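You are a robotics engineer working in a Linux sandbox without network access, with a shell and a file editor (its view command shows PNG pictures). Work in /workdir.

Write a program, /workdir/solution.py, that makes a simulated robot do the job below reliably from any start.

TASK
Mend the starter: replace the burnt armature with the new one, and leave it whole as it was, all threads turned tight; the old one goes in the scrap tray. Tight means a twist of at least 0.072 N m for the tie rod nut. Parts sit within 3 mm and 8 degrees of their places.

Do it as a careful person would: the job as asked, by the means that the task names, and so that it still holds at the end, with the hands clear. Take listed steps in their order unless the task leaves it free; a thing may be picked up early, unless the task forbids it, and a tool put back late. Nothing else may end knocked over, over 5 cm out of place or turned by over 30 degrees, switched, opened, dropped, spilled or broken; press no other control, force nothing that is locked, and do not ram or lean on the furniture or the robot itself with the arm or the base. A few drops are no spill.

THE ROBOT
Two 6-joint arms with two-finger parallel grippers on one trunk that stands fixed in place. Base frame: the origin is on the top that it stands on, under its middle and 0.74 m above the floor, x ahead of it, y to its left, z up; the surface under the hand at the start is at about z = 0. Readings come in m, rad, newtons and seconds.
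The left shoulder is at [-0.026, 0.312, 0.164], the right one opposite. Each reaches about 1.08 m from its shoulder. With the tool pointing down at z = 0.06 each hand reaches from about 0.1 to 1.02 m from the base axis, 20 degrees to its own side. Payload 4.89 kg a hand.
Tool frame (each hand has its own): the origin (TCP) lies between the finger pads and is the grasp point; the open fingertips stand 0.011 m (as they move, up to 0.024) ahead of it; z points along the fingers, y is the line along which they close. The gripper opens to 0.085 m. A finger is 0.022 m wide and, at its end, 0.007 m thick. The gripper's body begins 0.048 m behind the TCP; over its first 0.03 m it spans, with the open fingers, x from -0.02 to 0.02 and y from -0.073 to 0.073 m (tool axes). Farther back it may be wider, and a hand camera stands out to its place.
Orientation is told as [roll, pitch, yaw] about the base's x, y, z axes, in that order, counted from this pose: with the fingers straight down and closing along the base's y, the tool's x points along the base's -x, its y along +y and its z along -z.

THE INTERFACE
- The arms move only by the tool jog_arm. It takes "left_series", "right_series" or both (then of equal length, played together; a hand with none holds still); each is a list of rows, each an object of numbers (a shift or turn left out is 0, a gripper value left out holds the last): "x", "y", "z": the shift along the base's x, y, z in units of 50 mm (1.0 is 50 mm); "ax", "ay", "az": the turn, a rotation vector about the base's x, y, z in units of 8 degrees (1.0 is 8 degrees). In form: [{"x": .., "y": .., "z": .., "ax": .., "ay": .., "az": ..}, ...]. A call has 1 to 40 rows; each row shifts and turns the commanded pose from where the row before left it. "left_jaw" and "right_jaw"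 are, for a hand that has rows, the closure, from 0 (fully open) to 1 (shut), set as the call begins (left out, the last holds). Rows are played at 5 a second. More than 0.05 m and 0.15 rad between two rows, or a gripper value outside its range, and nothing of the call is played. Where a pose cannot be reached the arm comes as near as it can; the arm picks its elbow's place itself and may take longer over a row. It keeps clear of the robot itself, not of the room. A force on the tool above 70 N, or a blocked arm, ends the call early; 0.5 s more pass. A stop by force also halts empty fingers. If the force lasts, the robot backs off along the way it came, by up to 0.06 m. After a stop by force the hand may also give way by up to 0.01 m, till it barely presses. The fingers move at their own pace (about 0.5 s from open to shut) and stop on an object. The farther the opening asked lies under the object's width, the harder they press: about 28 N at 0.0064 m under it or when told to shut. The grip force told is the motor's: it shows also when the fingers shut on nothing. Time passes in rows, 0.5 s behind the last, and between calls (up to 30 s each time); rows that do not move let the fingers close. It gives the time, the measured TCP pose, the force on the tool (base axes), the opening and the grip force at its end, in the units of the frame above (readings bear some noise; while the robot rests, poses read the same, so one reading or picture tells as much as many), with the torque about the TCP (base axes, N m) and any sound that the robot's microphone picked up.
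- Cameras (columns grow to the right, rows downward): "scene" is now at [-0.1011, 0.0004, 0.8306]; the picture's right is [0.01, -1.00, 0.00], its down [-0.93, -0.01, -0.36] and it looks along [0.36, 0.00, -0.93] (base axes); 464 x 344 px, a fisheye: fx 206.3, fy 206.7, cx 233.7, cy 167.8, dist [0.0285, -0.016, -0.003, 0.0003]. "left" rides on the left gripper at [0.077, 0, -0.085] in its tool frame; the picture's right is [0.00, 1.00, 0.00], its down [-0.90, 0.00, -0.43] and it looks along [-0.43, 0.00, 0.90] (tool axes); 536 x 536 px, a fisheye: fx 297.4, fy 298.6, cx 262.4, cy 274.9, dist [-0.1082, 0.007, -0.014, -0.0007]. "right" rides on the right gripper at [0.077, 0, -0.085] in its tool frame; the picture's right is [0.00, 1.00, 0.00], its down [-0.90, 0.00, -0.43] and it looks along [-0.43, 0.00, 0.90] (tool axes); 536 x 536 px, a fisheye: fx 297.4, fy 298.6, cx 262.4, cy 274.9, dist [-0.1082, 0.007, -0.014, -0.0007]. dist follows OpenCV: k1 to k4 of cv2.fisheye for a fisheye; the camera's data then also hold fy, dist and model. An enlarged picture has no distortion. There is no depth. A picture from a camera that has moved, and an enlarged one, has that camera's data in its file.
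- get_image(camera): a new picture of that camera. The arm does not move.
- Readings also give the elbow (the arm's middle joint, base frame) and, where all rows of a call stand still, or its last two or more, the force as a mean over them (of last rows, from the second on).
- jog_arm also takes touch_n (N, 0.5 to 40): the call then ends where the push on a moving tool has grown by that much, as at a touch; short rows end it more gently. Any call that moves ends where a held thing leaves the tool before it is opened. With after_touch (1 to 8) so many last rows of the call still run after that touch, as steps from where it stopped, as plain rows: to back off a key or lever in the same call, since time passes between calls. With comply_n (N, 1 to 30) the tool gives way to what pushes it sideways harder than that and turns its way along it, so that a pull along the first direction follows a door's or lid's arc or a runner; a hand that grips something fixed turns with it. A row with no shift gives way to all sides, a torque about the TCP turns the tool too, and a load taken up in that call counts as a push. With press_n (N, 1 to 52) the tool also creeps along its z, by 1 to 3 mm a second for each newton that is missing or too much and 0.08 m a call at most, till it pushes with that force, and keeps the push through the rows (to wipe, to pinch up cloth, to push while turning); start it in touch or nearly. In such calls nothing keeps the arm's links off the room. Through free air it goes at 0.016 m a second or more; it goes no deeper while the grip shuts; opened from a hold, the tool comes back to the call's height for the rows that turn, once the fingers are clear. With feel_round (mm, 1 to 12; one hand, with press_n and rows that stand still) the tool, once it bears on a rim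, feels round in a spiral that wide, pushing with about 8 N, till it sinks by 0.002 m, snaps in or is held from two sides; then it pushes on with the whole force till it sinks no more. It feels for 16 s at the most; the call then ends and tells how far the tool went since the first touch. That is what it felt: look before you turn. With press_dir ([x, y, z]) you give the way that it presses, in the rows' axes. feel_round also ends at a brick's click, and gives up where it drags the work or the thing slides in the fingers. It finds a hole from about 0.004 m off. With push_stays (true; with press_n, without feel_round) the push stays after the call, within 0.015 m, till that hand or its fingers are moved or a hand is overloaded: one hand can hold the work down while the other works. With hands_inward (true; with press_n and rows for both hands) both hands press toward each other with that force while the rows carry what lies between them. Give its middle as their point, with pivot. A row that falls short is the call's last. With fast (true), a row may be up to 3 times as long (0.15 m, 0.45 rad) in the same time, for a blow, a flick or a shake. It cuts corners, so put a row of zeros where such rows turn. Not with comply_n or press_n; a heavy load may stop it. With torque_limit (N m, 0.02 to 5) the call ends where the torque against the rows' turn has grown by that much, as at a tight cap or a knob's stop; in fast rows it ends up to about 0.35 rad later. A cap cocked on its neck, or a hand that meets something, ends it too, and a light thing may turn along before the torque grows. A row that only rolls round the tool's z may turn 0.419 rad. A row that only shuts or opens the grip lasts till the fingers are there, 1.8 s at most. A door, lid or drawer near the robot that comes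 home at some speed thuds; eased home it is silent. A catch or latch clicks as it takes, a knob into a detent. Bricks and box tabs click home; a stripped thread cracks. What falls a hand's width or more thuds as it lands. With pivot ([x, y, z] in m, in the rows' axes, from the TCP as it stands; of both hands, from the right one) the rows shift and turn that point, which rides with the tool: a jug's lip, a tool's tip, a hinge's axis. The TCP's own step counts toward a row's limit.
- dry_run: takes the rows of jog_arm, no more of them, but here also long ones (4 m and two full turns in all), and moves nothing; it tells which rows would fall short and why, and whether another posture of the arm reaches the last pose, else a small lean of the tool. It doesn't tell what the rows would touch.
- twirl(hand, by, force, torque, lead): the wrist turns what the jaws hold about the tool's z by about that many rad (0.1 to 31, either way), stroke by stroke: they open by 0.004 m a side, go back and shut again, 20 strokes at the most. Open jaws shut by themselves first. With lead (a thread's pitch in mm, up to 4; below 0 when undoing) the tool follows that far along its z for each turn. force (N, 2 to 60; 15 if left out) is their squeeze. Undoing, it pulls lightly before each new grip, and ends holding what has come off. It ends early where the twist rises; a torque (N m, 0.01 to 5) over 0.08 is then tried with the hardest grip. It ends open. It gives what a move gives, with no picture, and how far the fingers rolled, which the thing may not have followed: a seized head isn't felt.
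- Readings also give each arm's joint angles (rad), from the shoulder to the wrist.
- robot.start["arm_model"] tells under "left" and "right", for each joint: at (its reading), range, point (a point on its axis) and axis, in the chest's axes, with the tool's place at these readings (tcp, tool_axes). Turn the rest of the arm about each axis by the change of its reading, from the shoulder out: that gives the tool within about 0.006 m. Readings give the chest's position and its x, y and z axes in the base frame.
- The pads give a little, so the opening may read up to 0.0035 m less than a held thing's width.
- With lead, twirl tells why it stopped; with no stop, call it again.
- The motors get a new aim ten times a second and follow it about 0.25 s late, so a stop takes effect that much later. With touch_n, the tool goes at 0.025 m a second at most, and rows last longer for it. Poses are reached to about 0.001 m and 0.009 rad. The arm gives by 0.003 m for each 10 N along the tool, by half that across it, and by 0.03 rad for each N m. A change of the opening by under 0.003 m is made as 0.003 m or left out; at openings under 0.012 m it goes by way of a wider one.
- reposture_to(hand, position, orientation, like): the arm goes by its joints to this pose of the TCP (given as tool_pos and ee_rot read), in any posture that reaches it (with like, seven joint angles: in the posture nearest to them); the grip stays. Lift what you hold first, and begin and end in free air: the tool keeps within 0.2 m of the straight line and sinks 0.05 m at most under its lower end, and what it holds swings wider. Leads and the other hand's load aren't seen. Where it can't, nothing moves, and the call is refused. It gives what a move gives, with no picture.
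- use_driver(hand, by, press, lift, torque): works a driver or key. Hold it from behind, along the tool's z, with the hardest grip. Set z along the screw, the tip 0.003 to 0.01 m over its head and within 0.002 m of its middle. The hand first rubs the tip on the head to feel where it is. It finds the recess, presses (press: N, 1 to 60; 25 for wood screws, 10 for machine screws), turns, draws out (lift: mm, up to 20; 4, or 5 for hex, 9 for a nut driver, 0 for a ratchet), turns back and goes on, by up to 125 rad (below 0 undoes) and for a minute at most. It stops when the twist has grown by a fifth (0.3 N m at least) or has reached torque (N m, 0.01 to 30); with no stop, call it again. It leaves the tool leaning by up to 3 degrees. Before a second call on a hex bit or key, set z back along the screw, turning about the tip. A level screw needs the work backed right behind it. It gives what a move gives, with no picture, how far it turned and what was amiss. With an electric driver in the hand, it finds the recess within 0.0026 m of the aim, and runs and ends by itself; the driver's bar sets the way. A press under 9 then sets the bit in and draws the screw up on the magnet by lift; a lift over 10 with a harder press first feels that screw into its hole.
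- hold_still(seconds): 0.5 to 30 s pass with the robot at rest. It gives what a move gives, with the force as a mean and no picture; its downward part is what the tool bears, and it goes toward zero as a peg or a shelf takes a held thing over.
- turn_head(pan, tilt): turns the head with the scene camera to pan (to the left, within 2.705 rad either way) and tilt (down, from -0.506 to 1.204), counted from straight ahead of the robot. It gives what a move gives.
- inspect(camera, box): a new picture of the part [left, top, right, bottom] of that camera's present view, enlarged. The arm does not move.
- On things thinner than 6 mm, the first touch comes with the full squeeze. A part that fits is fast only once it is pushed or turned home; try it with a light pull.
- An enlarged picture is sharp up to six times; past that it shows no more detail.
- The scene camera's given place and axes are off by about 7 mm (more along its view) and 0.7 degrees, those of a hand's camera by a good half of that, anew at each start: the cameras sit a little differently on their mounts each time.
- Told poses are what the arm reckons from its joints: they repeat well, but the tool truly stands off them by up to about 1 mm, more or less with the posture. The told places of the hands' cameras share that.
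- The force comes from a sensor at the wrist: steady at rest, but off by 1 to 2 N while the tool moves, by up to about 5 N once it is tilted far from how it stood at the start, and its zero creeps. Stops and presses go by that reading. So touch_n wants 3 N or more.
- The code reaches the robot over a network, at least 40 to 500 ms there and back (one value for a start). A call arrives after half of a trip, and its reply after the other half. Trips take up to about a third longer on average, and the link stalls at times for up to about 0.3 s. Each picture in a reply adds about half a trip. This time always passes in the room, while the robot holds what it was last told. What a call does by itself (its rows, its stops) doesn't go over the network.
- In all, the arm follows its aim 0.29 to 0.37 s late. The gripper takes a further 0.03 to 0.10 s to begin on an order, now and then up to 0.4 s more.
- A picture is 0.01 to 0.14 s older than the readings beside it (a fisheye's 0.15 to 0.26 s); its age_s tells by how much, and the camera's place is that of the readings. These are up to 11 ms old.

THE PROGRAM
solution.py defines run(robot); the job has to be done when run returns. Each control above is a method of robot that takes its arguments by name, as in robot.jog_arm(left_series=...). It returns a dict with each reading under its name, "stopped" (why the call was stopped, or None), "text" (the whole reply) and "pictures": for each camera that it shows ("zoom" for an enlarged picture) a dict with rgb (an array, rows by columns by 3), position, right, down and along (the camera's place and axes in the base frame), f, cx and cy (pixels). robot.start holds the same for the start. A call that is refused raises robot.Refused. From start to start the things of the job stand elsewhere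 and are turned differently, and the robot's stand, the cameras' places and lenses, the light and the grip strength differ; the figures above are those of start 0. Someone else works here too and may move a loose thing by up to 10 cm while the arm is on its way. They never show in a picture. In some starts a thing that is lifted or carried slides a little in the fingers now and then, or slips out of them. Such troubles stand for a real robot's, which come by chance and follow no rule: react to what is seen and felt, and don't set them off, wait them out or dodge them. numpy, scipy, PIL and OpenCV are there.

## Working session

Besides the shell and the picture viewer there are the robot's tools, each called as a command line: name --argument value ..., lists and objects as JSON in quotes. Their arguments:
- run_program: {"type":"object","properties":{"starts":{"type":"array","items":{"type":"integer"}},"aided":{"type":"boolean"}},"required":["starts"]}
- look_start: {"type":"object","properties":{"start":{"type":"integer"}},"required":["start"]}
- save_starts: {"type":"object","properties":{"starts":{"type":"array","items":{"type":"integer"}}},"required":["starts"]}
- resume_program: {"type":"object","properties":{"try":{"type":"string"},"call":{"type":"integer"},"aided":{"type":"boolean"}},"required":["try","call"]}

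Start 0 reads:
time: 0.0
left_tool_pos: [0.3889, -0.0158, 0.3839]
left_ee_rot: [0.0, -0.002, 0.002]
left_force: [0.0, 0.0, 0.0]
left_moment: [0.0, 0.0, 0.0]
left_grip_width: 0.0853
left_gripper_force: 0.2
left_joint angles: [0.677, 0.091, 0.0, 1.381, 1.475, 1.571, 0.677]
left_elbow: [0.0859, 0.3898, 0.5869]
right_tool_pos: [0.2881, -0.3774, 0.3323]
right_ee_rot: [0.0, 0.0, 0.0]
right_force: [0.0, 0.0, 0.0]
right_moment: [0.0, 0.0, 0.0]
right_grip_width: 0.0853
right_gripper_force: 0.1
right_joint angles: [-0.431, -0.749, 0.0, 2.065, 1.314, 1.571, -0.431]
right_elbow: [-0.2001, -0.2928, 0.475]
chest position: [-0.0, -0.0, 0.1639]
chest axes: [[1.0, 0.0004, 0.0], [-0.0004, 1.0, 0.0], [0.0, 0.0, 1.0]]
head pan, tilt: [0.007, 1.201]
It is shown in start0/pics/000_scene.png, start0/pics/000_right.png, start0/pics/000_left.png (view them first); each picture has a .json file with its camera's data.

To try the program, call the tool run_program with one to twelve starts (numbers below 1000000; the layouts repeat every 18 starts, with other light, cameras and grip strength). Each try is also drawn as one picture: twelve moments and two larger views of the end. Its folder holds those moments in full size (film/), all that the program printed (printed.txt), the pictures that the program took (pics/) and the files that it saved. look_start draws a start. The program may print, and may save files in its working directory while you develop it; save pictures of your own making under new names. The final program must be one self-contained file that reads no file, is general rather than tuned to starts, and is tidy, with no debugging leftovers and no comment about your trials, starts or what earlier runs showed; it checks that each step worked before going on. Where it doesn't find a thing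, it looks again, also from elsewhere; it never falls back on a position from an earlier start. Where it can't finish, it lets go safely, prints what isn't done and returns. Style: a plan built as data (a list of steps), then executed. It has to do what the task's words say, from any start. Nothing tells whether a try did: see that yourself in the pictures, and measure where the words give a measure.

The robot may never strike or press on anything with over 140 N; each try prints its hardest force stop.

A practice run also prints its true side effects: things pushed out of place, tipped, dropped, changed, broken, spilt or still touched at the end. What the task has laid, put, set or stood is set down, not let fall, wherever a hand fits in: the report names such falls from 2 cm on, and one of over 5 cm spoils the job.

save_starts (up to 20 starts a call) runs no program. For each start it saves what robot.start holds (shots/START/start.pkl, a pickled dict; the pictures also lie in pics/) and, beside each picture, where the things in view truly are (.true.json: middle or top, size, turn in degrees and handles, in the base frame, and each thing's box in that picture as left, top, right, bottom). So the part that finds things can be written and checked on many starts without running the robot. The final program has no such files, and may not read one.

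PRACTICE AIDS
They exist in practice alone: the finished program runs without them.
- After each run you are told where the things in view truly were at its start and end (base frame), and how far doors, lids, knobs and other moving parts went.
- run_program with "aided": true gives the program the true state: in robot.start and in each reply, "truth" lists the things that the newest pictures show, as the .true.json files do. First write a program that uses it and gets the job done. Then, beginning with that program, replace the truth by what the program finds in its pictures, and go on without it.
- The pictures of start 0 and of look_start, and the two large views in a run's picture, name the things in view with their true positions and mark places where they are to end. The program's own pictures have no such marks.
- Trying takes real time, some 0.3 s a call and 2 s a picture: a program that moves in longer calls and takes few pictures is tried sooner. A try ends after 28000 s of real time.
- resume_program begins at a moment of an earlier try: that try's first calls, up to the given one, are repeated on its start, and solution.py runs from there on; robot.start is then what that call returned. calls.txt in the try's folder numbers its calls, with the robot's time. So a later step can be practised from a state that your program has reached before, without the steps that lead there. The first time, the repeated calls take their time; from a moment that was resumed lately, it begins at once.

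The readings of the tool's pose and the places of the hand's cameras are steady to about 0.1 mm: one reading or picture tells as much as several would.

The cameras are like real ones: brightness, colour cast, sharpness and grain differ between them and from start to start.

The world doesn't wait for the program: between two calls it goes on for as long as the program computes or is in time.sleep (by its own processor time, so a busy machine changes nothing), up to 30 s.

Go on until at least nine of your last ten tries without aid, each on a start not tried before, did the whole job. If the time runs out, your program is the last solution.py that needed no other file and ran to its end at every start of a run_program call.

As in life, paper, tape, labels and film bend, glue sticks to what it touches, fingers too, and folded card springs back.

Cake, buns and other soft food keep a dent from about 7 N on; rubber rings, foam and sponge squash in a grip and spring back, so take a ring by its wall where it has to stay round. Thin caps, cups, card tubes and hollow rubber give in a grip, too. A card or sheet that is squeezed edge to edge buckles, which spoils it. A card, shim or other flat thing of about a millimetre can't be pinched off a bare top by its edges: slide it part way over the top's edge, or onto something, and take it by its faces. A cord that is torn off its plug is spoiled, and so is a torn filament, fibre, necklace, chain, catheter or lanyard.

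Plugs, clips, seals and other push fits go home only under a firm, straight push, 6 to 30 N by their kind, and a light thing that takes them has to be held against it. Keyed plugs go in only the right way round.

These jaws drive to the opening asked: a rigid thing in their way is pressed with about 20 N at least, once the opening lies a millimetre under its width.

```bash
cd /workdir && ls -laR . | head -50 && cat start0/pics/*.json; nproc; free -g; python3 -c "import cv2, scipy, numpy; print(cv2.__version__, scipy.__version__, numpy.__version__)"; pip list 2>/dev/null
```

```text
.:
total 16
drwxr-xr-x  4 agent agent 4096 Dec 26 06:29 .
drwxr-xr-x 22 root  root  4096 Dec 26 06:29 ..
drwxr-xr-x  2 agent agent 4096 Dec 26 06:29 pics
drwxr-xr-x  3 agent agent 4096 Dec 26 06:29 start0

./pics:
total 8
drwxr-xr-x 2 agent agent 4096 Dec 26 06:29 .
drwxr-xr-x 4 agent agent 4096 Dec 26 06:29 ..

./start0:
total 12
drwxr-xr-x 3 agent agent 4096 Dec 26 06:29 .
drwxr-xr-x 4 agent agent 4096 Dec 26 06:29 ..
drwxr-xr-x 2 agent agent 4096 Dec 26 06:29 pics

./start0/pics:
total 964
drwxr-xr-x 2 agent agent   4096 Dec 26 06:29 .
drwxr-xr-x 3 agent agent   4096 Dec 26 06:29 ..
-rw-r--r-- 1 agent agent    274 Jan  1  1970 000_left.json
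-rw-r--r-- 1 agent agent 371192 Jan  1  1970 000_left.png
-rw-r--r-- 1 agent agent    272 Jan  1  1970 000_right.json
-rw-r--r-- 1 agent agent 344561 Jan  1  1970 000_right.png
-rw-r--r-- 1 agent agent    268 Jan  1  1970 000_scene.json
-rw-r--r-- 1 agent agent 242540 Jan  1  1970 000_scene.png
{"position": [0.3114, -0.0152, 0.4698], "right": [-0.0023, 1.0, -0.0013], "down": [0.9011, 0.0026, 0.4335], "along": [0.4335, -0.0002, -0.9011], "f": 297.4, "cx": 262.4, "cy": 274.9, "fy": 298.6, "dist": [-0.1082, 0.007, -0.014, -0.0007], "model": "fisheye", "age_s": 0.247}{"position": [0.2109, -0.3771, 0.4161], "right": [-0.0021, 1.0, -0.0003], "down": [0.9025, 0.002, 0.4307], "along": [0.4307, 0.0006, -0.9025], "f": 297.4, "cx": 262.4, "cy": 274.9, "fy": 298.6, "dist": [-0.1082, 0.007, -0.014, -0.0007], "model": "fisheye", "age_s": 0.216}{"position": [-0.1011, 0.0004, 0.8306], "right": [0.0082, -1.0, 0.0], "down": [-0.932, -0.0076, -0.3624], "along": [0.3623, 0.003, -0.932], "f": 206.3, "cx": 233.7, "cy": 167.8, "fy": 206.7, "dist": [0.0285, -0.016, -0.003, 0.0003], "model": "fisheye", "age_s": 0.178}2
               total        used        free      shared  buff/cache   available
Mem:               3           0           3           0           0           3
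Swap:              0           0           0
4.12.0 1.16.1 2.3.5
```

View /workdir/start0/pics/000_scene.png

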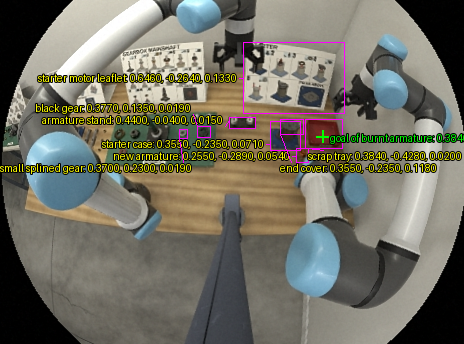

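View /workdir/start0/pics/000_right.png

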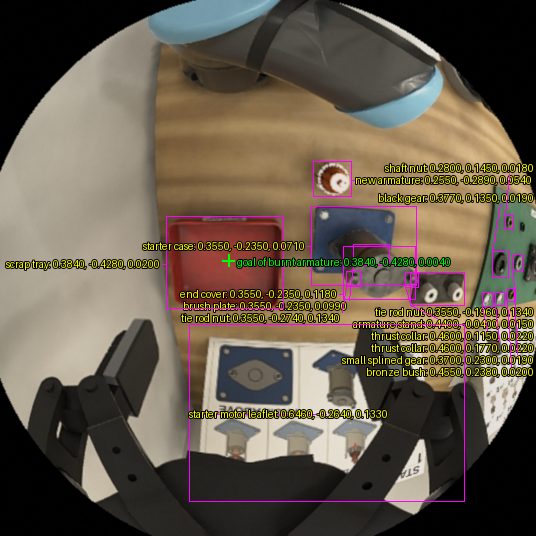

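View /workdir/start0/pics/000_left.png

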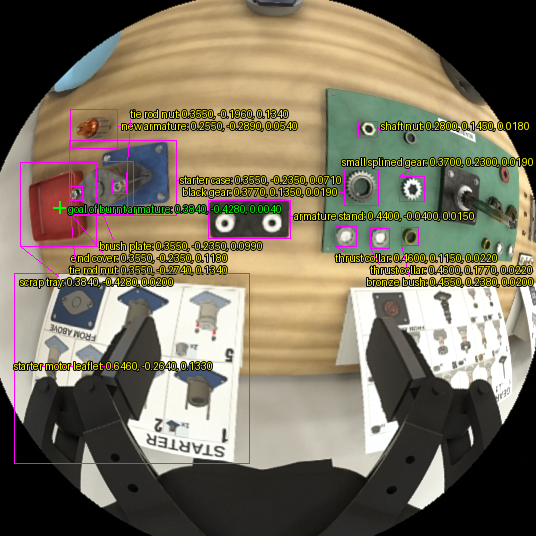

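save_starts --starts '[0,1,2,3,4,5,6,7,8,9,10,11,12,13,14,15,16,17]'

```text
shots/0: start.pkl, pics/000_scene.true.json, pics/000_right.true.json, pics/000_left.true.json
shots/1: start.pkl, pics/000_scene.true.json, pics/000_right.true.json, pics/000_left.true.json
shots/2: start.pkl, pics/000_scene.true.json, pics/000_right.true.json, pics/000_left.true.json
shots/3: start.pkl, pics/000_scene.true.json, pics/000_right.true.json, pics/000_left.true.json
shots/4: start.pkl, pics/000_scene.true.json, pics/000_right.true.json, pics/000_left.true.json
shots/5: start.pkl, pics/000_scene.true.json, pics/000_right.true.json, pics/000_left.true.json
shots/6: start.pkl, pics/000_scene.true.json, pics/000_right.true.json, pics/000_left.true.json
shots/7: start.pkl, pics/000_scene.true.json, pics/000_right.true.json, pics/000_left.true.json
shots/8: start.pkl, pics/000_scene.true.json, pics/000_right.true.json, pics/000_left.true.json
shots/9: start.pkl, pics/000_scene.true.json, pics/000_right.true.json, pics/000_left.true.json
shots/10: start.pkl, pics/000_scene.true.json, pics/000_right.true.json, pics/000_left.true.json
shots/11: start.pkl, pics/000_scene.true.json, pics/000_right.true.json, pics/000_left.true.json
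shots/12: start.pkl, pics/000_scene.true.json, pics/000_right.true.json, pics/000_left.true.json
shots/13: start.pkl, pics/000_scene.true.json, pics/000_right.true.json, pics/000_left.true.json
shots/14: start.pkl, pics/000_scene.true.json, pics/000_right.true.json, pics/000_left.true.json
shots/15: start.pkl, pics/000_scene.true.json, pics/000_right.true.json, pics/000_left.true.json
shots/16: start.pkl, pics/000_scene.true.json, pics/000_right.true.json, pics/000_left.true.json
shots/17: start.pkl, pics/000_scene.true.json, pics/000_right.true.json, pics/000_left.true.json
```

```bash
cd /workdir && ls shots/0 shots/0/pics && cat shots/0/pics/000_right.true.json && echo && cat shots/0/pics/000_scene.true.json && python3 -c "
import pickle
d=pickle.load(open('shots/0/start.pkl','rb'))
for k,v in d.items():
    if k!='pictures': print(k,':',v)
print({k:{a:(b if a!='rgb' else b.shape) for a,b in v.items()} for k,v in d['pictures'].items()})
"
```

```text
shots/0:
pics
start.pkl

shots/0/pics:
000_left.json
000_left.png
000_left.true.json
000_right.json
000_right.png
000_right.true.json
000_scene.json
000_scene.png
000_scene.true.json
{"time_s": 0.0, "things": [{"name": "new armature", "centre": [0.255, -0.289, 0.054], "size": [0.04, 0.04, 0.108], "yaw": 7.0, "tilt": 0, "foot_top_z": [0.0, 0.108], "box": [313, 161, 351, 196]}, {"name": "brush plate", "centre": [0.355, -0.235, 0.099], "size": [0.057, 0.056, 0.012], "yaw": -90.0, "tilt": 0, "foot_top_z": [0.093, 0.105], "box": [353, 244, 389, 265]}, {"name": "end cover", "centre": [0.355, -0.235, 0.118], "size": [0.097, 0.058, 0.027], "yaw": -90.0, "tilt": 0, "foot_top_z": [0.105, 0.132], "box": [343, 246, 415, 299]}, {"name": "tie rod nut", "centre": [0.355, -0.196, 0.134], "size": [0.015, 0.015, 0.012], "yaw": -90.0, "tilt":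 0, "foot_top_z": [0.128, 0.14], "box": [405, 272, 418, 287]}, {"name": "tie rod nut", "centre": [0.355, -0.274, 0.134], "size": [0.015, 0.015, 0.012], "yaw": -90.0, "tilt": 0, "foot_top_z": [0.128, 0.14], "box": [346, 271, 360, 286]}, {"name": "scrap", "top": [0.384, -0.428, 0.004], "size": [0.148, 0.118], "yaw": -91.0}, {"name": "scrap tray", "centre": [0.384, -0.428, 0.02], "size": [0.16, 0.13, 0.04], "yaw": -91.0, "tilt": 0, "foot_top_z": [0.0, 0.04], "box": [166, 216, 283, 308]}, {"name": "starter case", "centre": [0.355, -0.235, 0.071], "size": [0.128, 0.104, 0.141], "yaw": -90.0, "tilt": 0, "foot_top_z": [0.0, 0.141], "box": [311, 206, 416, 285]}, {"name": "armature stand", "centre": [0.44, -0.04, 0.015], "size": [0.128, 0.062, 0.03], "yaw": -90.0, "tilt": 0, "foot_top_z": [0.0, 0.03], "box": [410, 272, 464, 305]}, {"name": "thrust collar", "centre": [0.46, 0.115, 0.022], "size": [0.032, 0.032, 0.006], "yaw": -90.0, "tilt": 0, "foot_top_z": [0.019, 0.025], "box": [482, 292, 492, 306]}, {"name": "black gear", "centre": [0.377, 0.135, 0.019], "size": [0.052, 0.05, 0.014], "yaw": -90.0, "tilt": 0, "foot_top_z": [0.012, 0.026], "box": [492, 251, 508, 277]}, {"name": "shaft nut", "centre": [0.28, 0.145, 0.018], "size": [0.025, 0.022, 0.011], "yaw": -90.0, "tilt": 0, "foot_top_z": [0.012, 0.023], "box": [505, 215, 513, 229]}, {"name": "thrust collar", "centre": [0.46, 0.177, 0.022], "size": [0.032, 0.032, 0.006], "yaw": -90.0, "tilt": 0, "foot_top_z": [0.019, 0.025], "box": [495, 292, 504, 305]}, {"name": "small splined gear", "centre": [0.37, 0.23, 0.019], "size": [0.038, 0.038, 0.014], "yaw": -90.0, "tilt": 0, "foot_top_z": [0.012, 0.026], "box": [513, 254, 522, 271]}, {"name": "starter motor leaflet", "centre": [0.646, -0.264, 0.133], "size": [0.42, 0.193, 0.265], "yaw":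 -94.0, "tilt": 0, "foot_top_z": [0.0, 0.265], "box": [189, 324, 464, 501]}, {"name": "bronze bush", "centre": [0.455, 0.238, 0.02], "size": [0.026, 0.026, 0.015], "yaw": -90.0, "tilt": 0, "foot_top_z": [0.012, 0.027], "box": [507, 288, 515, 301]}]}
{"time_s": 0.0, "things": [{"name": "new armature", "centre": [0.255, -0.289, 0.054], "size": [0.04, 0.04, 0.108], "yaw": 7.0, "tilt": 0, "foot_top_z": [0.0, 0.108], "box": [296, 148, 308, 162]}, {"name": "brush plate", "centre": [0.355, -0.235, 0.099], "size": [0.057, 0.056, 0.012], "yaw": -90.0, "tilt": 0, "foot_top_z": [0.093, 0.105]}, {"name": "end cover", "centre": [0.355, -0.235, 0.118], "size": [0.097, 0.058, 0.027], "yaw": -90.0, "tilt": 0, "foot_top_z": [0.105, 0.132], "box": [280, 119, 303, 134]}, {"name": "tie rod nut", "centre": [0.355, -0.196, 0.134], "size": [0.015, 0.015, 0.012], "yaw": -90.0, "tilt": 0, "foot_top_z": [0.128, 0.14]}, {"name": "tie rod nut", "centre": [0.355, -0.274, 0.134], "size": [0.015, 0.015, 0.012], "yaw": -90.0, "tilt": 0, "foot_top_z": [0.128, 0.14]}, {"name": "scrap", "top": [0.384, -0.428, 0.004], "size": [0.148, 0.118], "yaw": -91.0}, {"name": "scrap tray", "centre": [0.384, -0.428, 0.02], "size": [0.16, 0.13, 0.04], "yaw": -91.0, "tilt": 0, "foot_top_z": [0.0, 0.04], "box": [305, 119, 342, 148]}, {"name": "starter case", "centre": [0.355, -0.235, 0.071], "size": [0.128, 0.104, 0.141], "yaw": -90.0, "tilt": 0, "foot_top_z": [0.0, 0.141], "box": [270, 121, 300, 150]}, {"name": "armature stand", "centre": [0.44, -0.04, 0.015], "size": [0.128, 0.062, 0.03], "yaw": -90.0, "tilt": 0, "foot_top_z": [0.0, 0.03], "box": [229, 117, 255, 128]}, {"name": "thrust collar", "centre": [0.46, 0.115, 0.022], "size": [0.032, 0.032, 0.006], "yaw": -90.0, "tilt": 0, "foot_top_z": [0.019, 0.025]}, {"name":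 "black gear", "centre": [0.377, 0.135, 0.019], "size": [0.052, 0.05, 0.014], "yaw": -90.0, "tilt": 0, "foot_top_z": [0.012, 0.026], "box": [197, 126, 210, 137]}, {"name": "shaft nut", "centre": [0.28, 0.145, 0.018], "size": [0.025, 0.022, 0.011], "yaw": -90.0, "tilt": 0, "foot_top_z": [0.012, 0.023]}, {"name": "thrust collar", "centre": [0.46, 0.177, 0.022], "size": [0.032, 0.032, 0.006], "yaw": -90.0, "tilt": 0, "foot_top_z": [0.019, 0.025]}, {"name": "small splined gear", "centre": [0.37, 0.23, 0.019], "size": [0.038, 0.038, 0.014], "yaw": -90.0, "tilt": 0, "foot_top_z": [0.012, 0.026], "box": [179, 129, 187, 138]}, {"name": "starter motor leaflet", "centre": [0.646, -0.264, 0.133], "size": [0.42, 0.193, 0.265], "yaw": -94.0, "tilt": 0, "foot_top_z": [0.0, 0.265], "box": [243, 42, 344, 113]}, {"name": "bronze bush", "centre": [0.455, 0.238, 0.02], "size": [0.026, 0.026, 0.015], "yaw": -90.0, "tilt": 0, "foot_top_z": [0.012, 0.027]}]}stopped : None
text : time: 0.0
left_tool_pos: [0.3889, -0.0158, 0.3839]
left_ee_rot: [0.0, -0.002, 0.002]
left_force: [0.0, 0.0, 0.0]
left_moment: [0.0, 0.0, 0.0]
left_grip_width: 0.0853
left_gripper_force: 0.2
left_joint angles: [0.677, 0.091, 0.0, 1.381, 1.475, 1.571, 0.677]
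left_elbow: [0.0859, 0.3898, 0.5869]
right_tool_pos: [0.2881, -0.3774, 0.3323]
right_ee_rot: [0.0, 0.0, 0.0]
right_force: [0.0, 0.0, 0.0]
right_moment: [0.0, 0.0, 0.0]
right_grip_width: 0.0853
right_gripper_force: 0.1
right_joint angles: [-0.431, -0.749, 0.0, 2.065, 1.314, 1.571, -0.431]
right_elbow: [-0.2001, -0.2928, 0.475]
chest position: [-0.0, -0.0, 0.1639]
chest axes: [[1.0, 0.0004, 0.0], [-0.0004, 1.0, 0.0], [0.0, 0.0, 1.0]]
head pan, tilt: [0.007, 1.201]
time : 0.0
left_tool_pos : [0.3889, -0.0158, 0.3839]
left_ee_rot : [0.0, -0.002, 0.002]
left_force : [0.0, 0.0, 0.0]
left_moment : [0.0, 0.0, 0.0]
left_grip_width : 0.0853
left_gripper_force : 0.2
left_joint angles : [0.677, 0.091, 0.0, 1.381, 1.475, 1.571, 0.677]
left_elbow : [0.0859, 0.3898, 0.5869]
right_tool_pos : [0.2881, -0.3774, 0.3323]
right_ee_rot : [0.0, 0.0, 0.0]
right_force : [0.0, 0.0, 0.0]
right_moment : [0.0, 0.0, 0.0]
right_grip_width : 0.0853
right_gripper_force : 0.1
right_joint angles : [-0.431, -0.749, 0.0, 2.065, 1.314, 1.571, -0.431]
right_elbow : [-0.2001, -0.2928, 0.475]
chest position : [-0.0, -0.0, 0.1639]
chest axes : [[1.0, 0.0004, 0.0], [-0.0004, 1.0, 0.0], [0.0, 0.0, 1.0]]
head pan, tilt : [0.007, 1.201]
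arm_model : {'left': {'at': [0.67666, 0.09093, 0.0, 1.38143, 1.47428, 1.57132, 0.67719], 'range': [[-2.96706, 2.96706], [-1.65806, 1.95477], [0.0, 0.0], [0.03491, 2.86234], [-1.15192, 4.76475], [-2.96706, 2.96706], [-3.05433, 3.05433]], 'point': [[0.06, 0.42, 0.0], [-0.0264, 0.3124, 0.0], [-0.0264, 0.3124, 0.0], [0.0857, 0.3904, 0.4233], [0.3899, 0.1461, 0.4618], [0.3104, 0.0471, 0.4618], [0.3885, -0.0156, 0.362]], 'axis': [[0.0, 0.0, -1.0], [0.6262, 0.7797, 0.0], [0.0, 0.0, 0.0], [0.6262, 0.7797, 0.0], [-0.6262, -0.7797, 0.0], [0.7797, -0.6262, 0.0018], [-0.0018, 0.0007, 1.0]], 'slides': [False, False, False, False, False, False, False], 'tcp': [0.3888, -0.0157, 0.2199], 'tool_axes': [[-1.0, -0.0005, -0.0018], [-0.0005, 1.0, -0.0007], [0.0018, -0.0007, -1.0]]}, 'right': {'at': [-0.43092, -0.74927, 0.0, 2.06403, 1.31371, 1.57062, -0.43127], 'range': [[-2.96706, 2.96706], [-1.65806, 1.95477], [0.0, 0.0], [0.03491, 2.86234], [-1.15192, 4.76475], [-2.96706, 2.96706], [-3.05433, 3.05433]], 'point': [[0.06, -0.42, 0.0], [0.1176, -0.2946, 0.0], [0.1176, -0.2946, 0.0], [-0.2001, -0.2927, 0.3112], [0.1444, -0.4511, 0.4105], [0.1975, -0.3357, 0.4105], [0.2883, -0.3775, 0.3104]], 'axis': [[0.0, 0.0, 1.0], [0.4177, 0.9086, 0.0], [0.0, 0.0, 0.0], [0.4177, 0.9086, 0.0], [-0.4177, -0.9086, 0.0], [-0.9086, 0.4177, 0.001], [-0.0008, 0.0005, -1.0]], 'slides': [False, False, False, False, False, False, False], 'tcp': [0.2882, -0.3774, 0.1684], 'tool_axes': [[-1.0, -0.0004, 0.0008], [-0.0004, 1.0, 0.0005], [-0.0008, 0.0005, -1.0]]}}
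{'scene': {'position': array([-1.011e-01,  4.000e-04,  8.306e-01]), 'right': array([ 0.0082, -1.    ,  0.    ]), 'down': array([-0.932 , -0.0076, -0.3624]), 'along': array([ 0.3623,  0.003 , -0.932 ]), 'f': 206.3, 'cx': 233.7, 'cy': 167.8, 'fy': 206.7, 'dist': array([ 0.0285, -0.016 , -0.003 ,  0.0003]), 'model': 'fisheye', 'age_s': 0.178, 'rgb': (344, 464, 3)}, 'right': {'position': array([ 0.2109, -0.3771,  0.4161]), 'right': array([-2.1e-03,  1.0e+00, -3.0e-04]), 'down': array([0.9025, 0.002 , 0.4307]), 'along': array([ 4.307e-01,  6.000e-04, -9.025e-01]), 'f': 297.4, 'cx': 262.4, 'cy': 274.9, 'fy': 298.6, 'dist': array([-0.1082,  0.007 , -0.014 , -0.0007]), 'model': 'fisheye', 'age_s': 0.216, 'rgb': (536, 536, 3)}, 'left': {'position': array([ 0.3114, -0.0152,  0.4698]), 'right': array([-0.0023,  1.    , -0.0013]), 'down': array([0.9011, 0.0026, 0.4335]), 'along': array([ 4.335e-01, -2.000e-04, -9.011e-01]), 'f': 297.4, 'cx': 262.4, 'cy': 274.9, 'fy': 298.6, 'dist': array([-0.1082,  0.007 , -0.014 , -0.0007]), 'model': 'fisheye', 'age_s': 0.247, 'rgb': (536, 536, 3)}}
```

```bash
cd /workdir && python3 -c "
import json,pickle
for s in range(18):
    T={}
    for c in ['scene','left','right']:
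        for t in json.load(open(f'shots/{s}/pics/000_{c}.true.json'))['things']:
            T[(t['name'],tuple(t.get('centre',t.get('top'))))]=t
    d=pickle.load(open(f'shots/{s}/start.pkl','rb'))
    print('---',s,d['left_tool_pos'],d['right_tool_pos'],d['chest position'],d['head pan, tilt'])
    for k in sorted(T):
        t=T[k]
        if any(w in k[0] for w in ['armature','starter','tie','scrap tray']): print('   ',k,t['yaw'],t['size'])
    print('    other:',sorted(set(k[0] for k in T if not any(w in k[0] for w in ['armature','starter','tie','scrap']))))
"
python3 -c "
from PIL import Image
W=Image.new('RGB',(464*4,344*5))
for s in range(18):
    W.paste(Image.open(f'/workdir/shots/{s}/pics/000_scene.png'),(464*(s%4),344*(s//4)))
W.save('/tmp/m.png')"
```

```text
--- 0 [0.3889, -0.0158, 0.3839] [0.2881, -0.3774, 0.3323] [-0.0, -0.0, 0.1639] [0.007, 1.201]
    ('armature stand', (0.44, -0.04, 0.015)) -90.0 [0.128, 0.062, 0.03]
    ('new armature', (0.255, -0.289, 0.054)) 7.0 [0.04, 0.04, 0.108]
    ('scrap tray', (0.384, -0.428, 0.02)) -91.0 [0.16, 0.13, 0.04]
    ('starter case', (0.355, -0.235, 0.071)) -90.0 [0.128, 0.104, 0.141]
    ('starter motor leaflet', (0.646, -0.264, 0.133)) -94.0 [0.42, 0.193, 0.265]
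    ('tie rod nut', (0.355, -0.274, 0.134)) -90.0 [0.015, 0.015, 0.012]
    ('tie rod nut', (0.355, -0.196, 0.134)) -90.0 [0.015, 0.015, 0.012]
    other: ['black gear', 'bronze bush', 'brush plate', 'end cover', 'shaft nut', 'small splined gear', 'thrust collar']
--- 1 [0.3866, -0.0358, 0.334] [0.5131, -0.282, 0.3337] [-0.0001, -0.0, 0.1639] [-0.766, 1.042]
    ('armature stand', (0.39, -0.09, 0.015)) -90.0 [0.128, 0.062, 0.03]
    ('new armature', (0.468, -0.044, 0.054)) -158.0 [0.04, 0.04, 0.108]
    ('scrap tray', (0.367, -0.467, 0.02)) -98.0 [0.16, 0.13, 0.04]
    ('starter case', (0.305, -0.285, 0.071)) -90.0 [0.128, 0.104, 0.141]
    ('starter motor leaflet', (0.585, -0.309, 0.133)) -89.0 [0.42, 0.193, 0.265]
    ('tie rod nut', (0.305, -0.324, 0.134)) -90.0 [0.015, 0.015, 0.012]
    ('tie rod nut', (0.305, -0.246, 0.134)) -90.0 [0.015, 0.015, 0.012]
    other: ['black gear', 'bronze bush', 'brush plate', 'end cover', 'shaft nut', 'small splined gear', 'thrust collar']
--- 2 [0.4666, -0.089, 0.3554] [0.3114, -0.3575, 0.3609] [0.0001, 0.0001, 0.164] [-0.461, 1.133]
    ('armature stand', (0.44, -0.04, 0.015)) -90.0 [0.128, 0.062, 0.03]
    ('new armature', (0.477, -0.193, 0.054)) 134.0 [0.04, 0.04, 0.108]
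    ('scrap tray', (0.412, -0.407, 0.02)) -84.0 [0.16, 0.13, 0.04]
    ('starter case', (0.355, -0.235, 0.071)) -90.0 [0.128, 0.104, 0.141]
    ('starter motor leaflet', (0.63, -0.181, 0.133)) -92.0 [0.42, 0.193, 0.265]
    ('tie rod nut', (0.355, -0.274, 0.134)) -90.0 [0.015, 0.015, 0.012]
    ('tie rod nut', (0.355, -0.196, 0.134)) -90.0 [0.015, 0.015, 0.012]
    other: ['black gear', 'brush plate', 'end cover', 'thrust collar']
--- 3 [0.4749, -0.0114, 0.3991] [0.5132, -0.2819, 0.2717] [0.0, 0.0002, 0.1641] [-0.073, 1.201]
    ('armature stand', (0.39, -0.04, 0.015)) -90.0 [0.128, 0.062, 0.03]
    ('new armature', (0.246, -0.083, 0.054)) -14.0 [0.04, 0.04, 0.108]
    ('scrap tray', (0.371, -0.419, 0.02)) -99.0 [0.16, 0.13, 0.04]
    ('starter case', (0.305, -0.235, 0.071)) -90.0 [0.128, 0.104, 0.141]
    ('starter motor leaflet', (0.586, -0.26, 0.133)) -87.0 [0.42, 0.193, 0.265]
    ('tie rod nut', (0.305, -0.274, 0.134)) -90.0 [0.015, 0.015, 0.012]
    ('tie rod nut', (0.305, -0.196, 0.134)) -90.0 [0.015, 0.015, 0.012]
    other: ['black gear', 'brush plate', 'end cover', 'thrust collar']
--- 4 [0.555, -0.0816, 0.308] [0.3808, -0.4962, 0.3228] [-0.0003, 0.0, 0.1642] [-0.244, 0.707]
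    ('armature stand', (0.338, -0.215, 0.015)) -85.0 [0.128, 0.062, 0.03]
    ('new armature', (0.323, -0.213, 0.06)) -139.0 [0.04, 0.04, 0.108]
    ('scrap tray', (0.278, -0.573, 0.02)) -79.0 [0.16, 0.13, 0.04]
    ('starter case', (0.255, -0.385, 0.071)) -90.0 [0.128, 0.104, 0.141]
    ('starter motor leaflet', (0.524, -0.307, 0.133)) -92.0 [0.42, 0.193, 0.265]
    ('tie rod nut', (0.255, -0.424, 0.134)) -90.0 [0.015, 0.015, 0.012]
    ('tie rod nut', (0.255, -0.346, 0.134)) -90.0 [0.015, 0.015, 0.012]
    other: ['black gear', 'bronze bush', 'brush plate', 'end cover', 'mainshaft leaflet', 'small splined gear', 'thrust collar']
--- 5 [0.3841, -0.0607, 0.3819] [0.3302, -0.4544, 0.4005] [-0.0001, 0.0003, 0.164] [-1.168, 0.738]
    ('armature stand', (0.44, -0.19, 0.015)) -90.0 [0.128, 0.062, 0.03]
    ('new armature', (0.464, -0.311, 0.054)) 141.0 [0.04, 0.04, 0.108]
    ('scrap tray', (0.35, -0.57, 0.02)) -93.0 [0.16, 0.13, 0.04]
    ('starter case', (0.355, -0.385, 0.071)) -90.0 [0.128, 0.104, 0.141]
    ('tie rod nut', (0.355, -0.424, 0.134)) -90.0 [0.015, 0.015, 0.012]
    ('tie rod nut', (0.355, -0.346, 0.134)) -90.0 [0.015, 0.015, 0.012]
    other: ['black gear', 'bronze bush', 'brush plate', 'end cover', 'seal sleeve', 'shaft nut', 'small splined gear', 'thrust collar']
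--- 6 [0.5609, -0.0176, 0.3081] [0.3063, -0.3625, 0.3699] [-0.0, -0.0001, 0.1639] [-0.962, 1.201]
    ('armature stand', (0.44, -0.04, 0.015)) -90.0 [0.128, 0.062, 0.03]
    ('new armature', (0.276, -0.114, 0.054)) 113.0 [0.04, 0.04, 0.108]
    ('scrap tray', (0.381, -0.407, 0.02)) -94.0 [0.16, 0.13, 0.04]
    ('starter case', (0.355, -0.235, 0.071)) -90.0 [0.128, 0.104, 0.141]
    ('starter motor leaflet', (0.641, -0.157, 0.133)) -85.0 [0.42, 0.193, 0.265]
    ('tie rod nut', (0.355, -0.274, 0.134)) -90.0 [0.015, 0.015, 0.012]
    ('tie rod nut', (0.355, -0.196, 0.134)) -90.0 [0.015, 0.015, 0.012]
    other: ['black gear', 'bronze bush', 'brush plate', 'end cover', 'shaft nut', 'small splined gear', 'thrust collar']
--- 7 [0.3851, -0.0489, 0.3582] [0.2665, -0.2831, 0.4024] [-0.0, 0.0001, 0.1639] [-0.152, 1.121]
    ('armature stand', (0.34, -0.04, 0.015)) -90.0 [0.128, 0.062, 0.03]
    ('new armature', (0.141, -0.236, 0.054)) 138.0 [0.04, 0.04, 0.108]
    ('scrap tray', (0.281, -0.397, 0.02)) -91.0 [0.16, 0.13, 0.04]
    ('starter case', (0.255, -0.235, 0.071)) -90.0 [0.128, 0.104, 0.141]
    ('starter motor leaflet', (0.532, -0.254, 0.133)) -88.0 [0.42, 0.193, 0.265]
    ('tie rod nut', (0.255, -0.274, 0.134)) -90.0 [0.015, 0.015, 0.012]
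    ('tie rod nut', (0.255, -0.196, 0.134)) -90.0 [0.015, 0.015, 0.012]
    other: ['black gear', 'bronze bush', 'brush plate', 'end cover', 'shaft nut', 'thrust collar']
--- 8 [0.5578, -0.0608, 0.3057] [0.3591, -0.431, 0.2947] [-0.0001, -0.0001, 0.1641] [-0.827, 0.852]
    ('armature stand', (0.432, -0.07, 0.015)) -83.0 [0.128, 0.062, 0.03]
    ('new armature', (0.335, -0.145, 0.02)) 87.0 [0.04, 0.04, 0.108]
    ('scrap tray', (0.373, -0.483, 0.02)) -90.0 [0.16, 0.13, 0.04]
    ('starter case', (0.355, -0.285, 0.071)) -90.0 [0.128, 0.104, 0.141]
    ('starter motor leaflet', (0.629, -0.219, 0.133)) -90.0 [0.42, 0.193, 0.265]
    ('tie rod nut', (0.355, -0.324, 0.134)) -90.0 [0.015, 0.015, 0.012]
    ('tie rod nut', (0.355, -0.246, 0.134)) -90.0 [0.015, 0.015, 0.012]
    other: ['black gear', 'bronze bush', 'brush plate', 'end cover', 'shaft nut', 'small splined gear', 'thrust collar']
--- 9 [0.3867, -0.0365, 0.3418] [0.5134, -0.282, 0.3416] [0.0, -0.0001, 0.164] [-0.305, 0.976]
    ('armature stand', (0.39, -0.09, 0.015)) -90.0 [0.128, 0.062, 0.03]
    ('new armature', (0.423, -0.25, 0.054)) -19.0 [0.04, 0.04, 0.108]
    ('starter case', (0.305, -0.285, 0.071)) -90.0 [0.128, 0.104, 0.141]
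    ('starter motor leaflet', (0.584, -0.228, 0.133)) -89.0 [0.42, 0.193, 0.265]
    ('tie rod nut', (0.305, -0.324, 0.134)) -90.0 [0.015, 0.015, 0.012]
    ('tie rod nut', (0.305, -0.246, 0.134)) -90.0 [0.015, 0.015, 0.012]
    other: ['black gear', 'bronze bush', 'brush plate', 'end cover', 'seal sleeve', 'shaft nut', 'small splined gear', 'thrust collar']
--- 10 [0.4673, -0.0835, 0.3442] [0.4083, -0.5319, 0.3179] [-0.0, -0.0003, 0.164] [-1.346, 1.201]
    ('armature stand', (0.34, -0.19, 0.015)) -90.0 [0.128, 0.062, 0.03]
    ('new armature', (0.278, -0.266, 0.054)) 175.0 [0.04, 0.04, 0.108]
    ('scrap tray', (0.307, -0.565, 0.02)) -101.0 [0.16, 0.13, 0.04]
    ('starter case', (0.255, -0.385, 0.071)) -90.0 [0.128, 0.104, 0.141]
    ('starter motor leaflet', (0.554, -0.338, 0.133)) -95.0 [0.42, 0.193, 0.265]
    ('tie rod nut', (0.255, -0.424, 0.134)) -90.0 [0.015, 0.015, 0.012]
    ('tie rod nut', (0.255, -0.346, 0.134)) -90.0 [0.015, 0.015, 0.012]
    other: ['black gear', 'bronze bush', 'brush plate', 'end cover', 'mainshaft leaflet', 'small splined gear', 'thrust collar']
--- 11 [0.3874, -0.0314, 0.3413] [0.3418, -0.509, 0.3088] [-0.0002, 0.0, 0.1641] [-1.321, 0.887]
    ('armature stand', (0.34, -0.19, 0.015)) -90.0 [0.128, 0.062, 0.03]
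    ('new armature', (0.173, -0.151, 0.054)) -172.0 [0.04, 0.04, 0.108]
    ('scrap tray', (0.294, -0.564, 0.02)) -75.0 [0.16, 0.13, 0.04]
    ('starter case', (0.255, -0.385, 0.071)) -90.0 [0.128, 0.104, 0.141]
    ('starter motor leaflet', (0.544, -0.383, 0.133)) -86.0 [0.42, 0.193, 0.265]
    ('tie rod nut', (0.255, -0.424, 0.134)) -90.0 [0.015, 0.015, 0.012]
    ('tie rod nut', (0.255, -0.346, 0.134)) -90.0 [0.015, 0.015, 0.012]
    other: ['black gear', 'bronze bush', 'brush plate', 'end cover', 'mainshaft leaflet', 'small splined gear', 'thrust collar']
--- 12 [0.3841, -0.0611, 0.3646] [0.3162, -0.3537, 0.3096] [0.0, -0.0001, 0.1639] [-1.025, 0.88]
    ('armature stand', (0.34, -0.04, 0.015)) -90.0 [0.128, 0.062, 0.03]
    ('new armature', (0.125, -0.169, 0.054)) -120.0 [0.04, 0.04, 0.108]
    ('scrap tray', (0.267, -0.402, 0.02)) -88.0 [0.16, 0.13, 0.04]
    ('starter case', (0.255, -0.235, 0.071)) -90.0 [0.128, 0.104, 0.141]
    ('starter motor leaflet', (0.537, -0.103, 0.133)) -90.0 [0.42, 0.193, 0.265]
    ('tie rod nut', (0.255, -0.274, 0.134)) -90.0 [0.015, 0.015, 0.012]
    ('tie rod nut', (0.255, -0.196, 0.134)) -90.0 [0.015, 0.015, 0.012]
    other: ['black gear', 'brush plate', 'end cover', 'thrust collar']
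--- 13 [0.4738, -0.0356, 0.3973] [0.3275, -0.3438, 0.3272] [0.0, 0.0001, 0.164] [-0.171, 0.916]
    ('armature stand', (0.44, -0.04, 0.015)) -90.0 [0.128, 0.062, 0.03]
    ('new armature', (0.352, -0.102, 0.054)) -136.0 [0.04, 0.04, 0.108]
    ('scrap tray', (0.434, -0.422, 0.02)) -83.0 [0.16, 0.13, 0.04]
    ('starter case', (0.355, -0.235, 0.071)) -90.0 [0.128, 0.104, 0.141]
    ('starter motor leaflet', (0.623, -0.275, 0.133)) -90.0 [0.42, 0.193, 0.265]
    ('tie rod nut', (0.355, -0.274, 0.134)) -90.0 [0.015, 0.015, 0.012]
    ('tie rod nut', (0.355, -0.196, 0.134)) -90.0 [0.015, 0.015, 0.012]
    other: ['black gear', 'brush plate', 'end cover', 'thrust collar']
--- 14 [0.4681, -0.079, 0.3646] [0.2599, -0.3971, 0.3139] [0.0, -0.0001, 0.164] [-0.312, 0.644]
    ('armature stand', (0.44, -0.04, 0.015)) -90.0 [0.128, 0.062, 0.03]
    ('new armature', (0.257, -0.211, 0.054)) 112.0 [0.04, 0.04, 0.108]
    ('scrap tray', (0.399, -0.404, 0.02)) -80.0 [0.16, 0.13, 0.04]
    ('starter case', (0.355, -0.235, 0.071)) -90.0 [0.128, 0.104, 0.141]
    ('starter motor leaflet', (0.616, -0.217, 0.133)) -91.0 [0.42, 0.193, 0.265]
    ('tie rod nut', (0.355, -0.274, 0.134)) -90.0 [0.015, 0.015, 0.012]
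    ('tie rod nut', (0.355, -0.196, 0.134)) -90.0 [0.015, 0.015, 0.012]
    other: ['black gear', 'brush plate', 'end cover', 'thrust collar']
--- 15 [0.381, -0.0742, 0.3746] [0.3386, -0.4476, 0.3717] [0.0001, -0.0001, 0.164] [-0.712, 0.993]
    ('armature stand', (0.34, -0.19, 0.015)) -90.0 [0.128, 0.062, 0.03]
    ('new armature', (0.395, -0.418, 0.054)) 117.0 [0.04, 0.04, 0.108]
    ('scrap tray', (0.305, -0.555, 0.02)) -84.0 [0.16, 0.13, 0.04]
    ('starter case', (0.255, -0.385, 0.071)) -90.0 [0.128, 0.104, 0.141]
    ('starter motor leaflet', (0.547, -0.397, 0.133)) -92.0 [0.42, 0.193, 0.265]
    ('tie rod nut', (0.255, -0.424, 0.134)) -90.0 [0.015, 0.015, 0.012]
    ('tie rod nut', (0.255, -0.346, 0.134)) -90.0 [0.015, 0.015, 0.012]
    other: ['black gear', 'bronze bush', 'brush plate', 'end cover', 'shaft nut', 'small splined gear', 'thrust collar']
--- 16 [0.4744, -0.0124, 0.297] [0.1434, -0.6604, 0.3304] [-0.0001, -0.0001, 0.1639] [-1.346, 1.201]
    ('armature stand', (0.39, -0.24, 0.015)) -90.0 [0.128, 0.062, 0.03]
    ('new armature', (0.307, -0.309, 0.054)) -8.0 [0.04, 0.04, 0.108]
    ('scrap tray', (0.318, -0.61, 0.02)) -98.0 [0.16, 0.13, 0.04]
    ('tie rod nut', (0.305, -0.396, 0.134)) -90.0 [0.015, 0.015, 0.012]
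    other: ['black gear', 'bronze bush', 'brush plate', 'end cover', 'gearbox mainshaft', 'mainshaft leaflet', 'seal sleeve', 'shaft nut', 'small splined gear', 'thrust collar']
--- 17 [0.5612, -0.0049, 0.3084] [0.2587, -0.3978, 0.3034] [0.0001, 0.0, 0.164] [-0.845, 0.777]
    ('armature stand', (0.34, -0.04, 0.015)) -90.0 [0.128, 0.062, 0.03]
    ('new armature', (0.381, -0.259, 0.054)) 172.0 [0.04, 0.04, 0.108]
    ('scrap tray', (0.352, -0.401, 0.02)) -88.0 [0.16, 0.13, 0.04]
    ('starter case', (0.255, -0.235, 0.071)) -90.0 [0.128, 0.104, 0.141]
    ('starter motor leaflet', (0.56, -0.245, 0.133)) -87.0 [0.42, 0.193, 0.265]
    ('tie rod nut', (0.255, -0.274, 0.134)) -90.0 [0.015, 0.015, 0.012]
    ('tie rod nut', (0.255, -0.196, 0.134)) -90.0 [0.015, 0.015, 0.012]
    other: ['black gear', 'bronze bush', 'brush plate', 'end cover', 'mainshaft leaflet', 'thrust collar']
```

View /tmp/m.png

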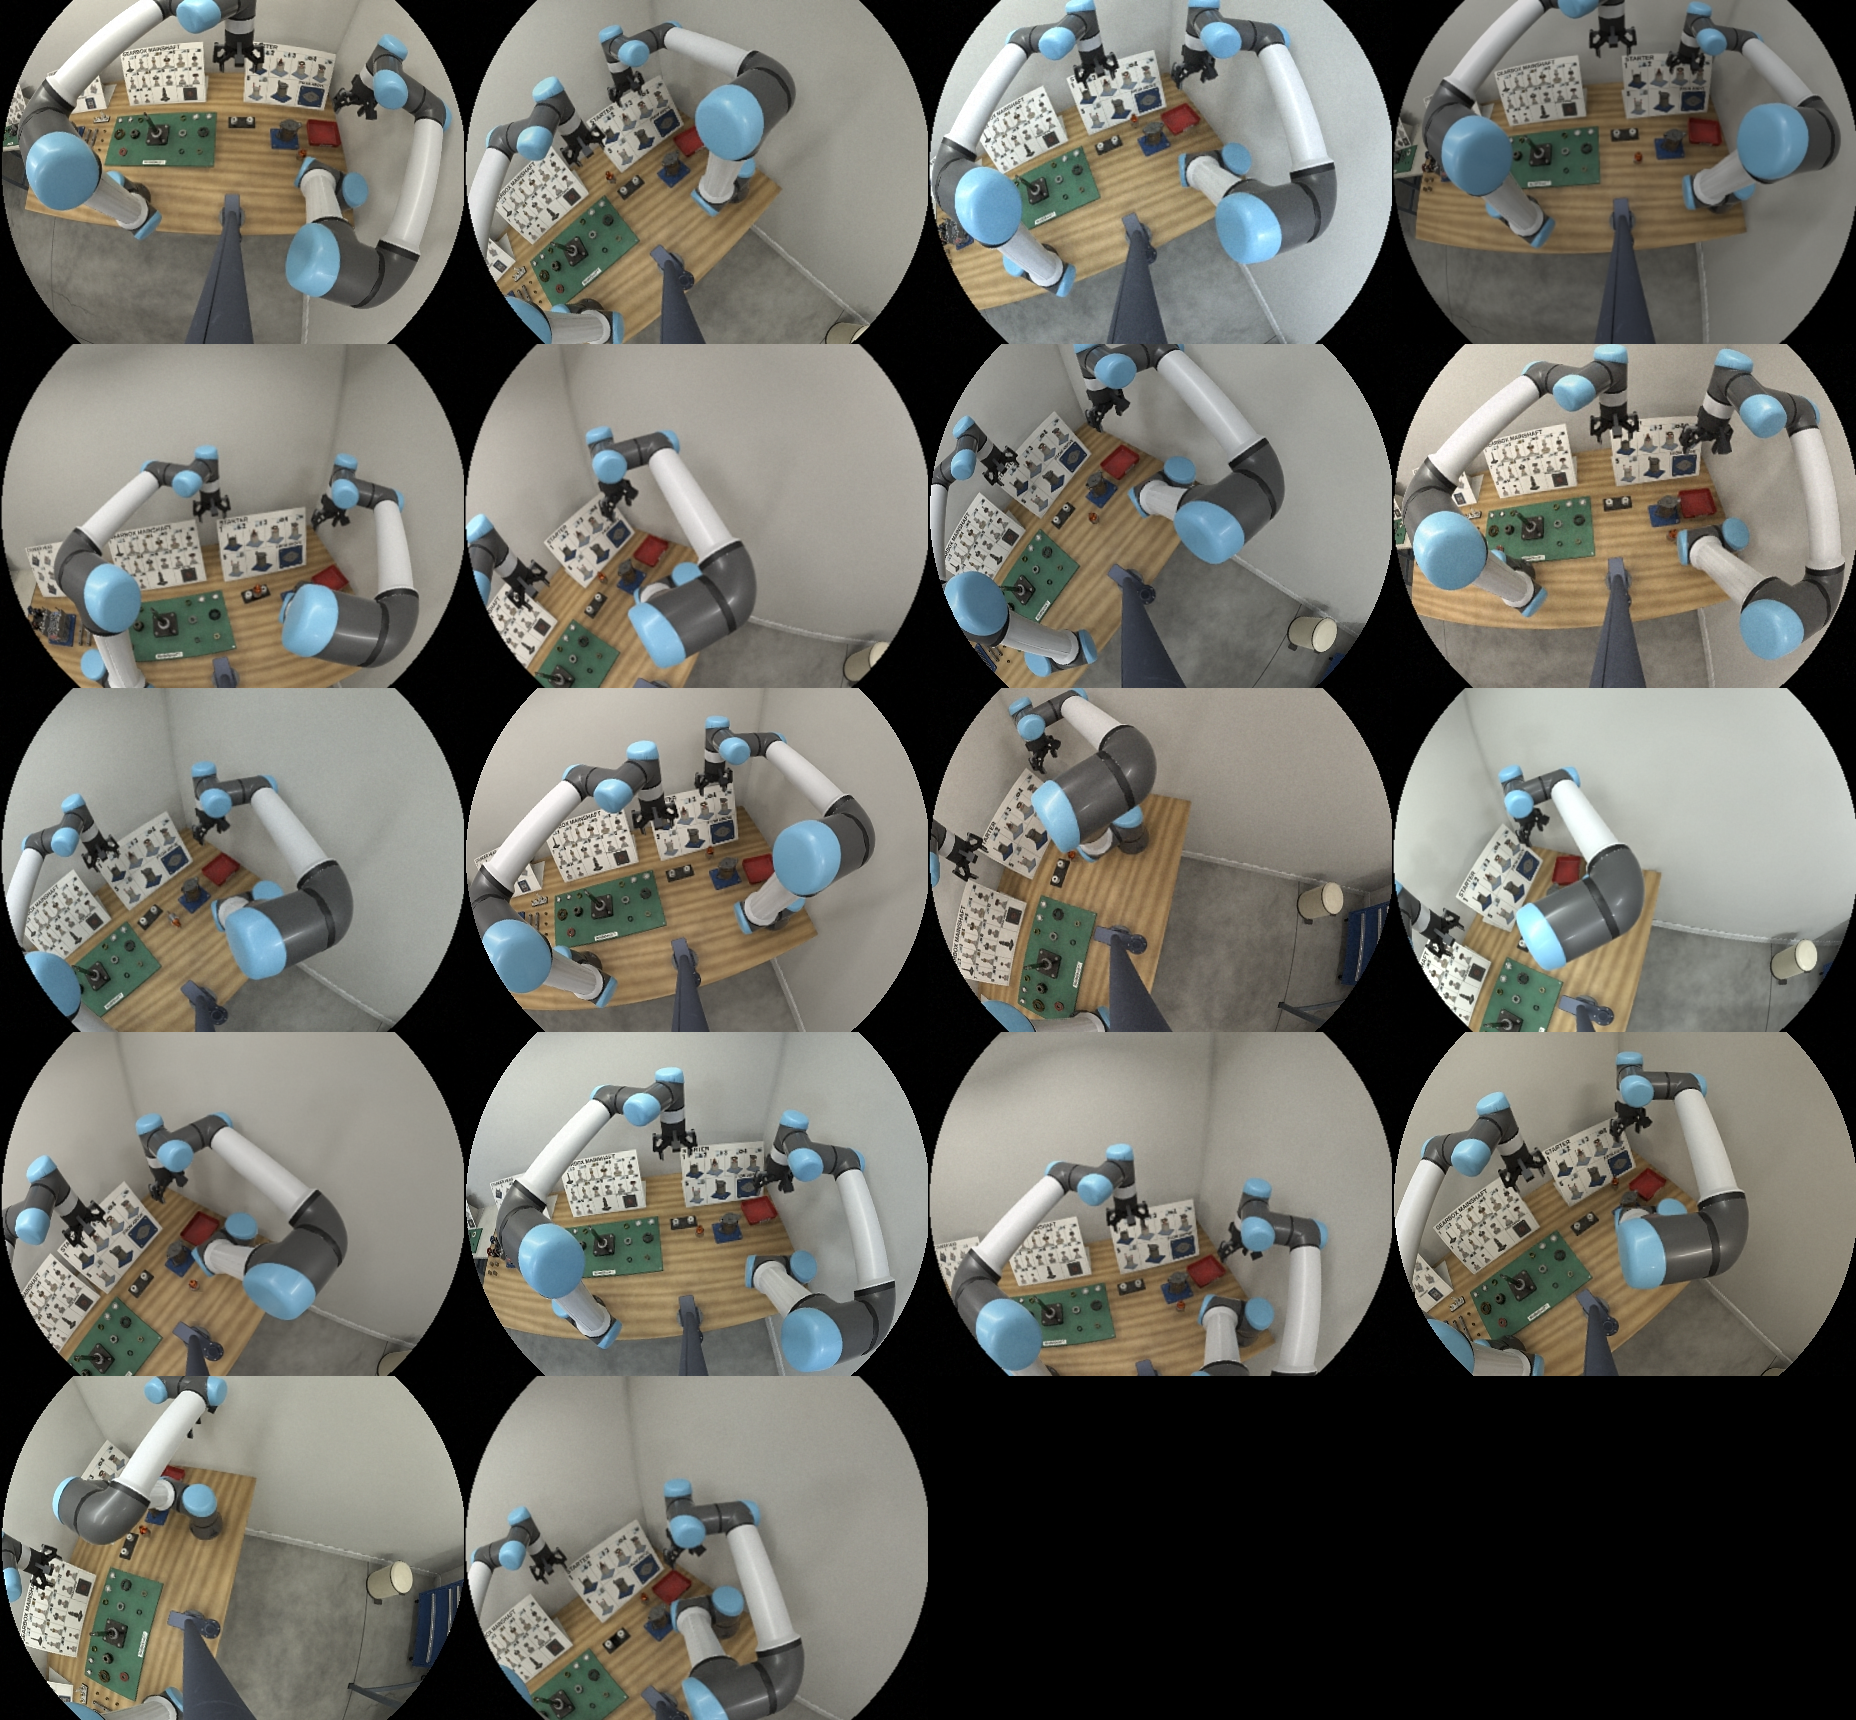

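```bash
mkdir -p /workdir/dev && cd /workdir && cat > dev/base.py <<'EOF'
import numpy as np, cv2, json, pickle
from scipy.spatial.transform import Rotation as Rot
R0 = np.diag([-1.0, 1.0, -1.0])
def rot_of(rpy): return Rot.from_euler('xyz', rpy).as_matrix() @ R0
def rpy_of(R): return Rot.from_matrix(R @ R0.T).as_euler('xyz')
def Rz(a): return Rot.from_rotvec([0,0,a]).as_matrix()
def Ry(a): return Rot.from_rotvec([0,a,0]).as_matrix()
def Rx(a): return Rot.from_rotvec([a,0,0]).as_matrix()
class H:
    def __init__(s, robot, side):
        s.r=robot; s.side=side; s.last=robot.start
    def upd(s, o):
        s.last=o; return o
    @property
    def p(s): return np.array(s.last[s.side+'_tool_pos'])
    @property
    def R(s): return rot_of(s.last[s.side+'_ee_rot'])
    def show(s, tag=''):
        o=s.last; k=s.side
        print(tag,'t',o['time'],'p',o[k+'_tool_pos'],'r',o[k+'_ee_rot'],'F',o[k+'_force'],'M',o[k+'_moment'],'w',o[k+'_grip_width'],'gf',o[k+'_gripper_force'],'STOP',o['stopped'])
    def go(s, p, R=None, jaw=None, step=0.04, **kw):
        p=np.array(p,float); R=s.R if R is None else R
        d=p-s.p; w=Rot.from_matrix(R@s.R.T).as_rotvec()
        n=int(max(1,np.ceil(np.linalg.norm(d)/step),np.ceil(np.linalg.norm(w)/0.14)))
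        row=dict(zip(['x','y','z','ax','ay','az'],map(float,np.r_[d/n/0.05,w/n/np.radians(8)])))
        if jaw is not None: kw[s.side+'_jaw']=jaw
        while n>0:
            m=min(n,40); n-=m
            s.upd(s.r.jog_arm(**{s.side+'_series':[row]*m},**kw))
            if s.last['stopped']: break
        return s.last
EOF
cat dev/base.py > solution.py; cat >> solution.py <<'EOF'
def run(robot):
    r=H(robot,'right'); l=H(robot,'left')
    l.go([0.35,0.25,0.4],R0); print(l.last['text']); print(l.last.keys(), l.last['pictures'].keys())
    r.last=l.last
    r.go([0.36,-0.26,0.33],R0@np.eye(3))
    r.go([0.40,-0.26,0.30],Ry(-0.7)@R0); r.show()
    o=robot.get_image(camera='right'); print(o['text'],o.keys())
    for b in ([100,100,440,440],[100,150,270,320],[260,150,430,320],[100,260,270,430],[260,260,430,430]):
        o=robot.inspect(camera='right',box=b); print(o['text'],{k:v for k,v in o['pictures']['zoom'].items() if k!='rgb'},o['pictures']['zoom']['rgb'].shape)
    r.go([0.355,-0.235,0.22],R0); r.show()
    o=robot.get_image(camera='right')
    o=robot.inspect(camera='right',box=[180,200,350,370])
EOF
```

```text
(no output)
```

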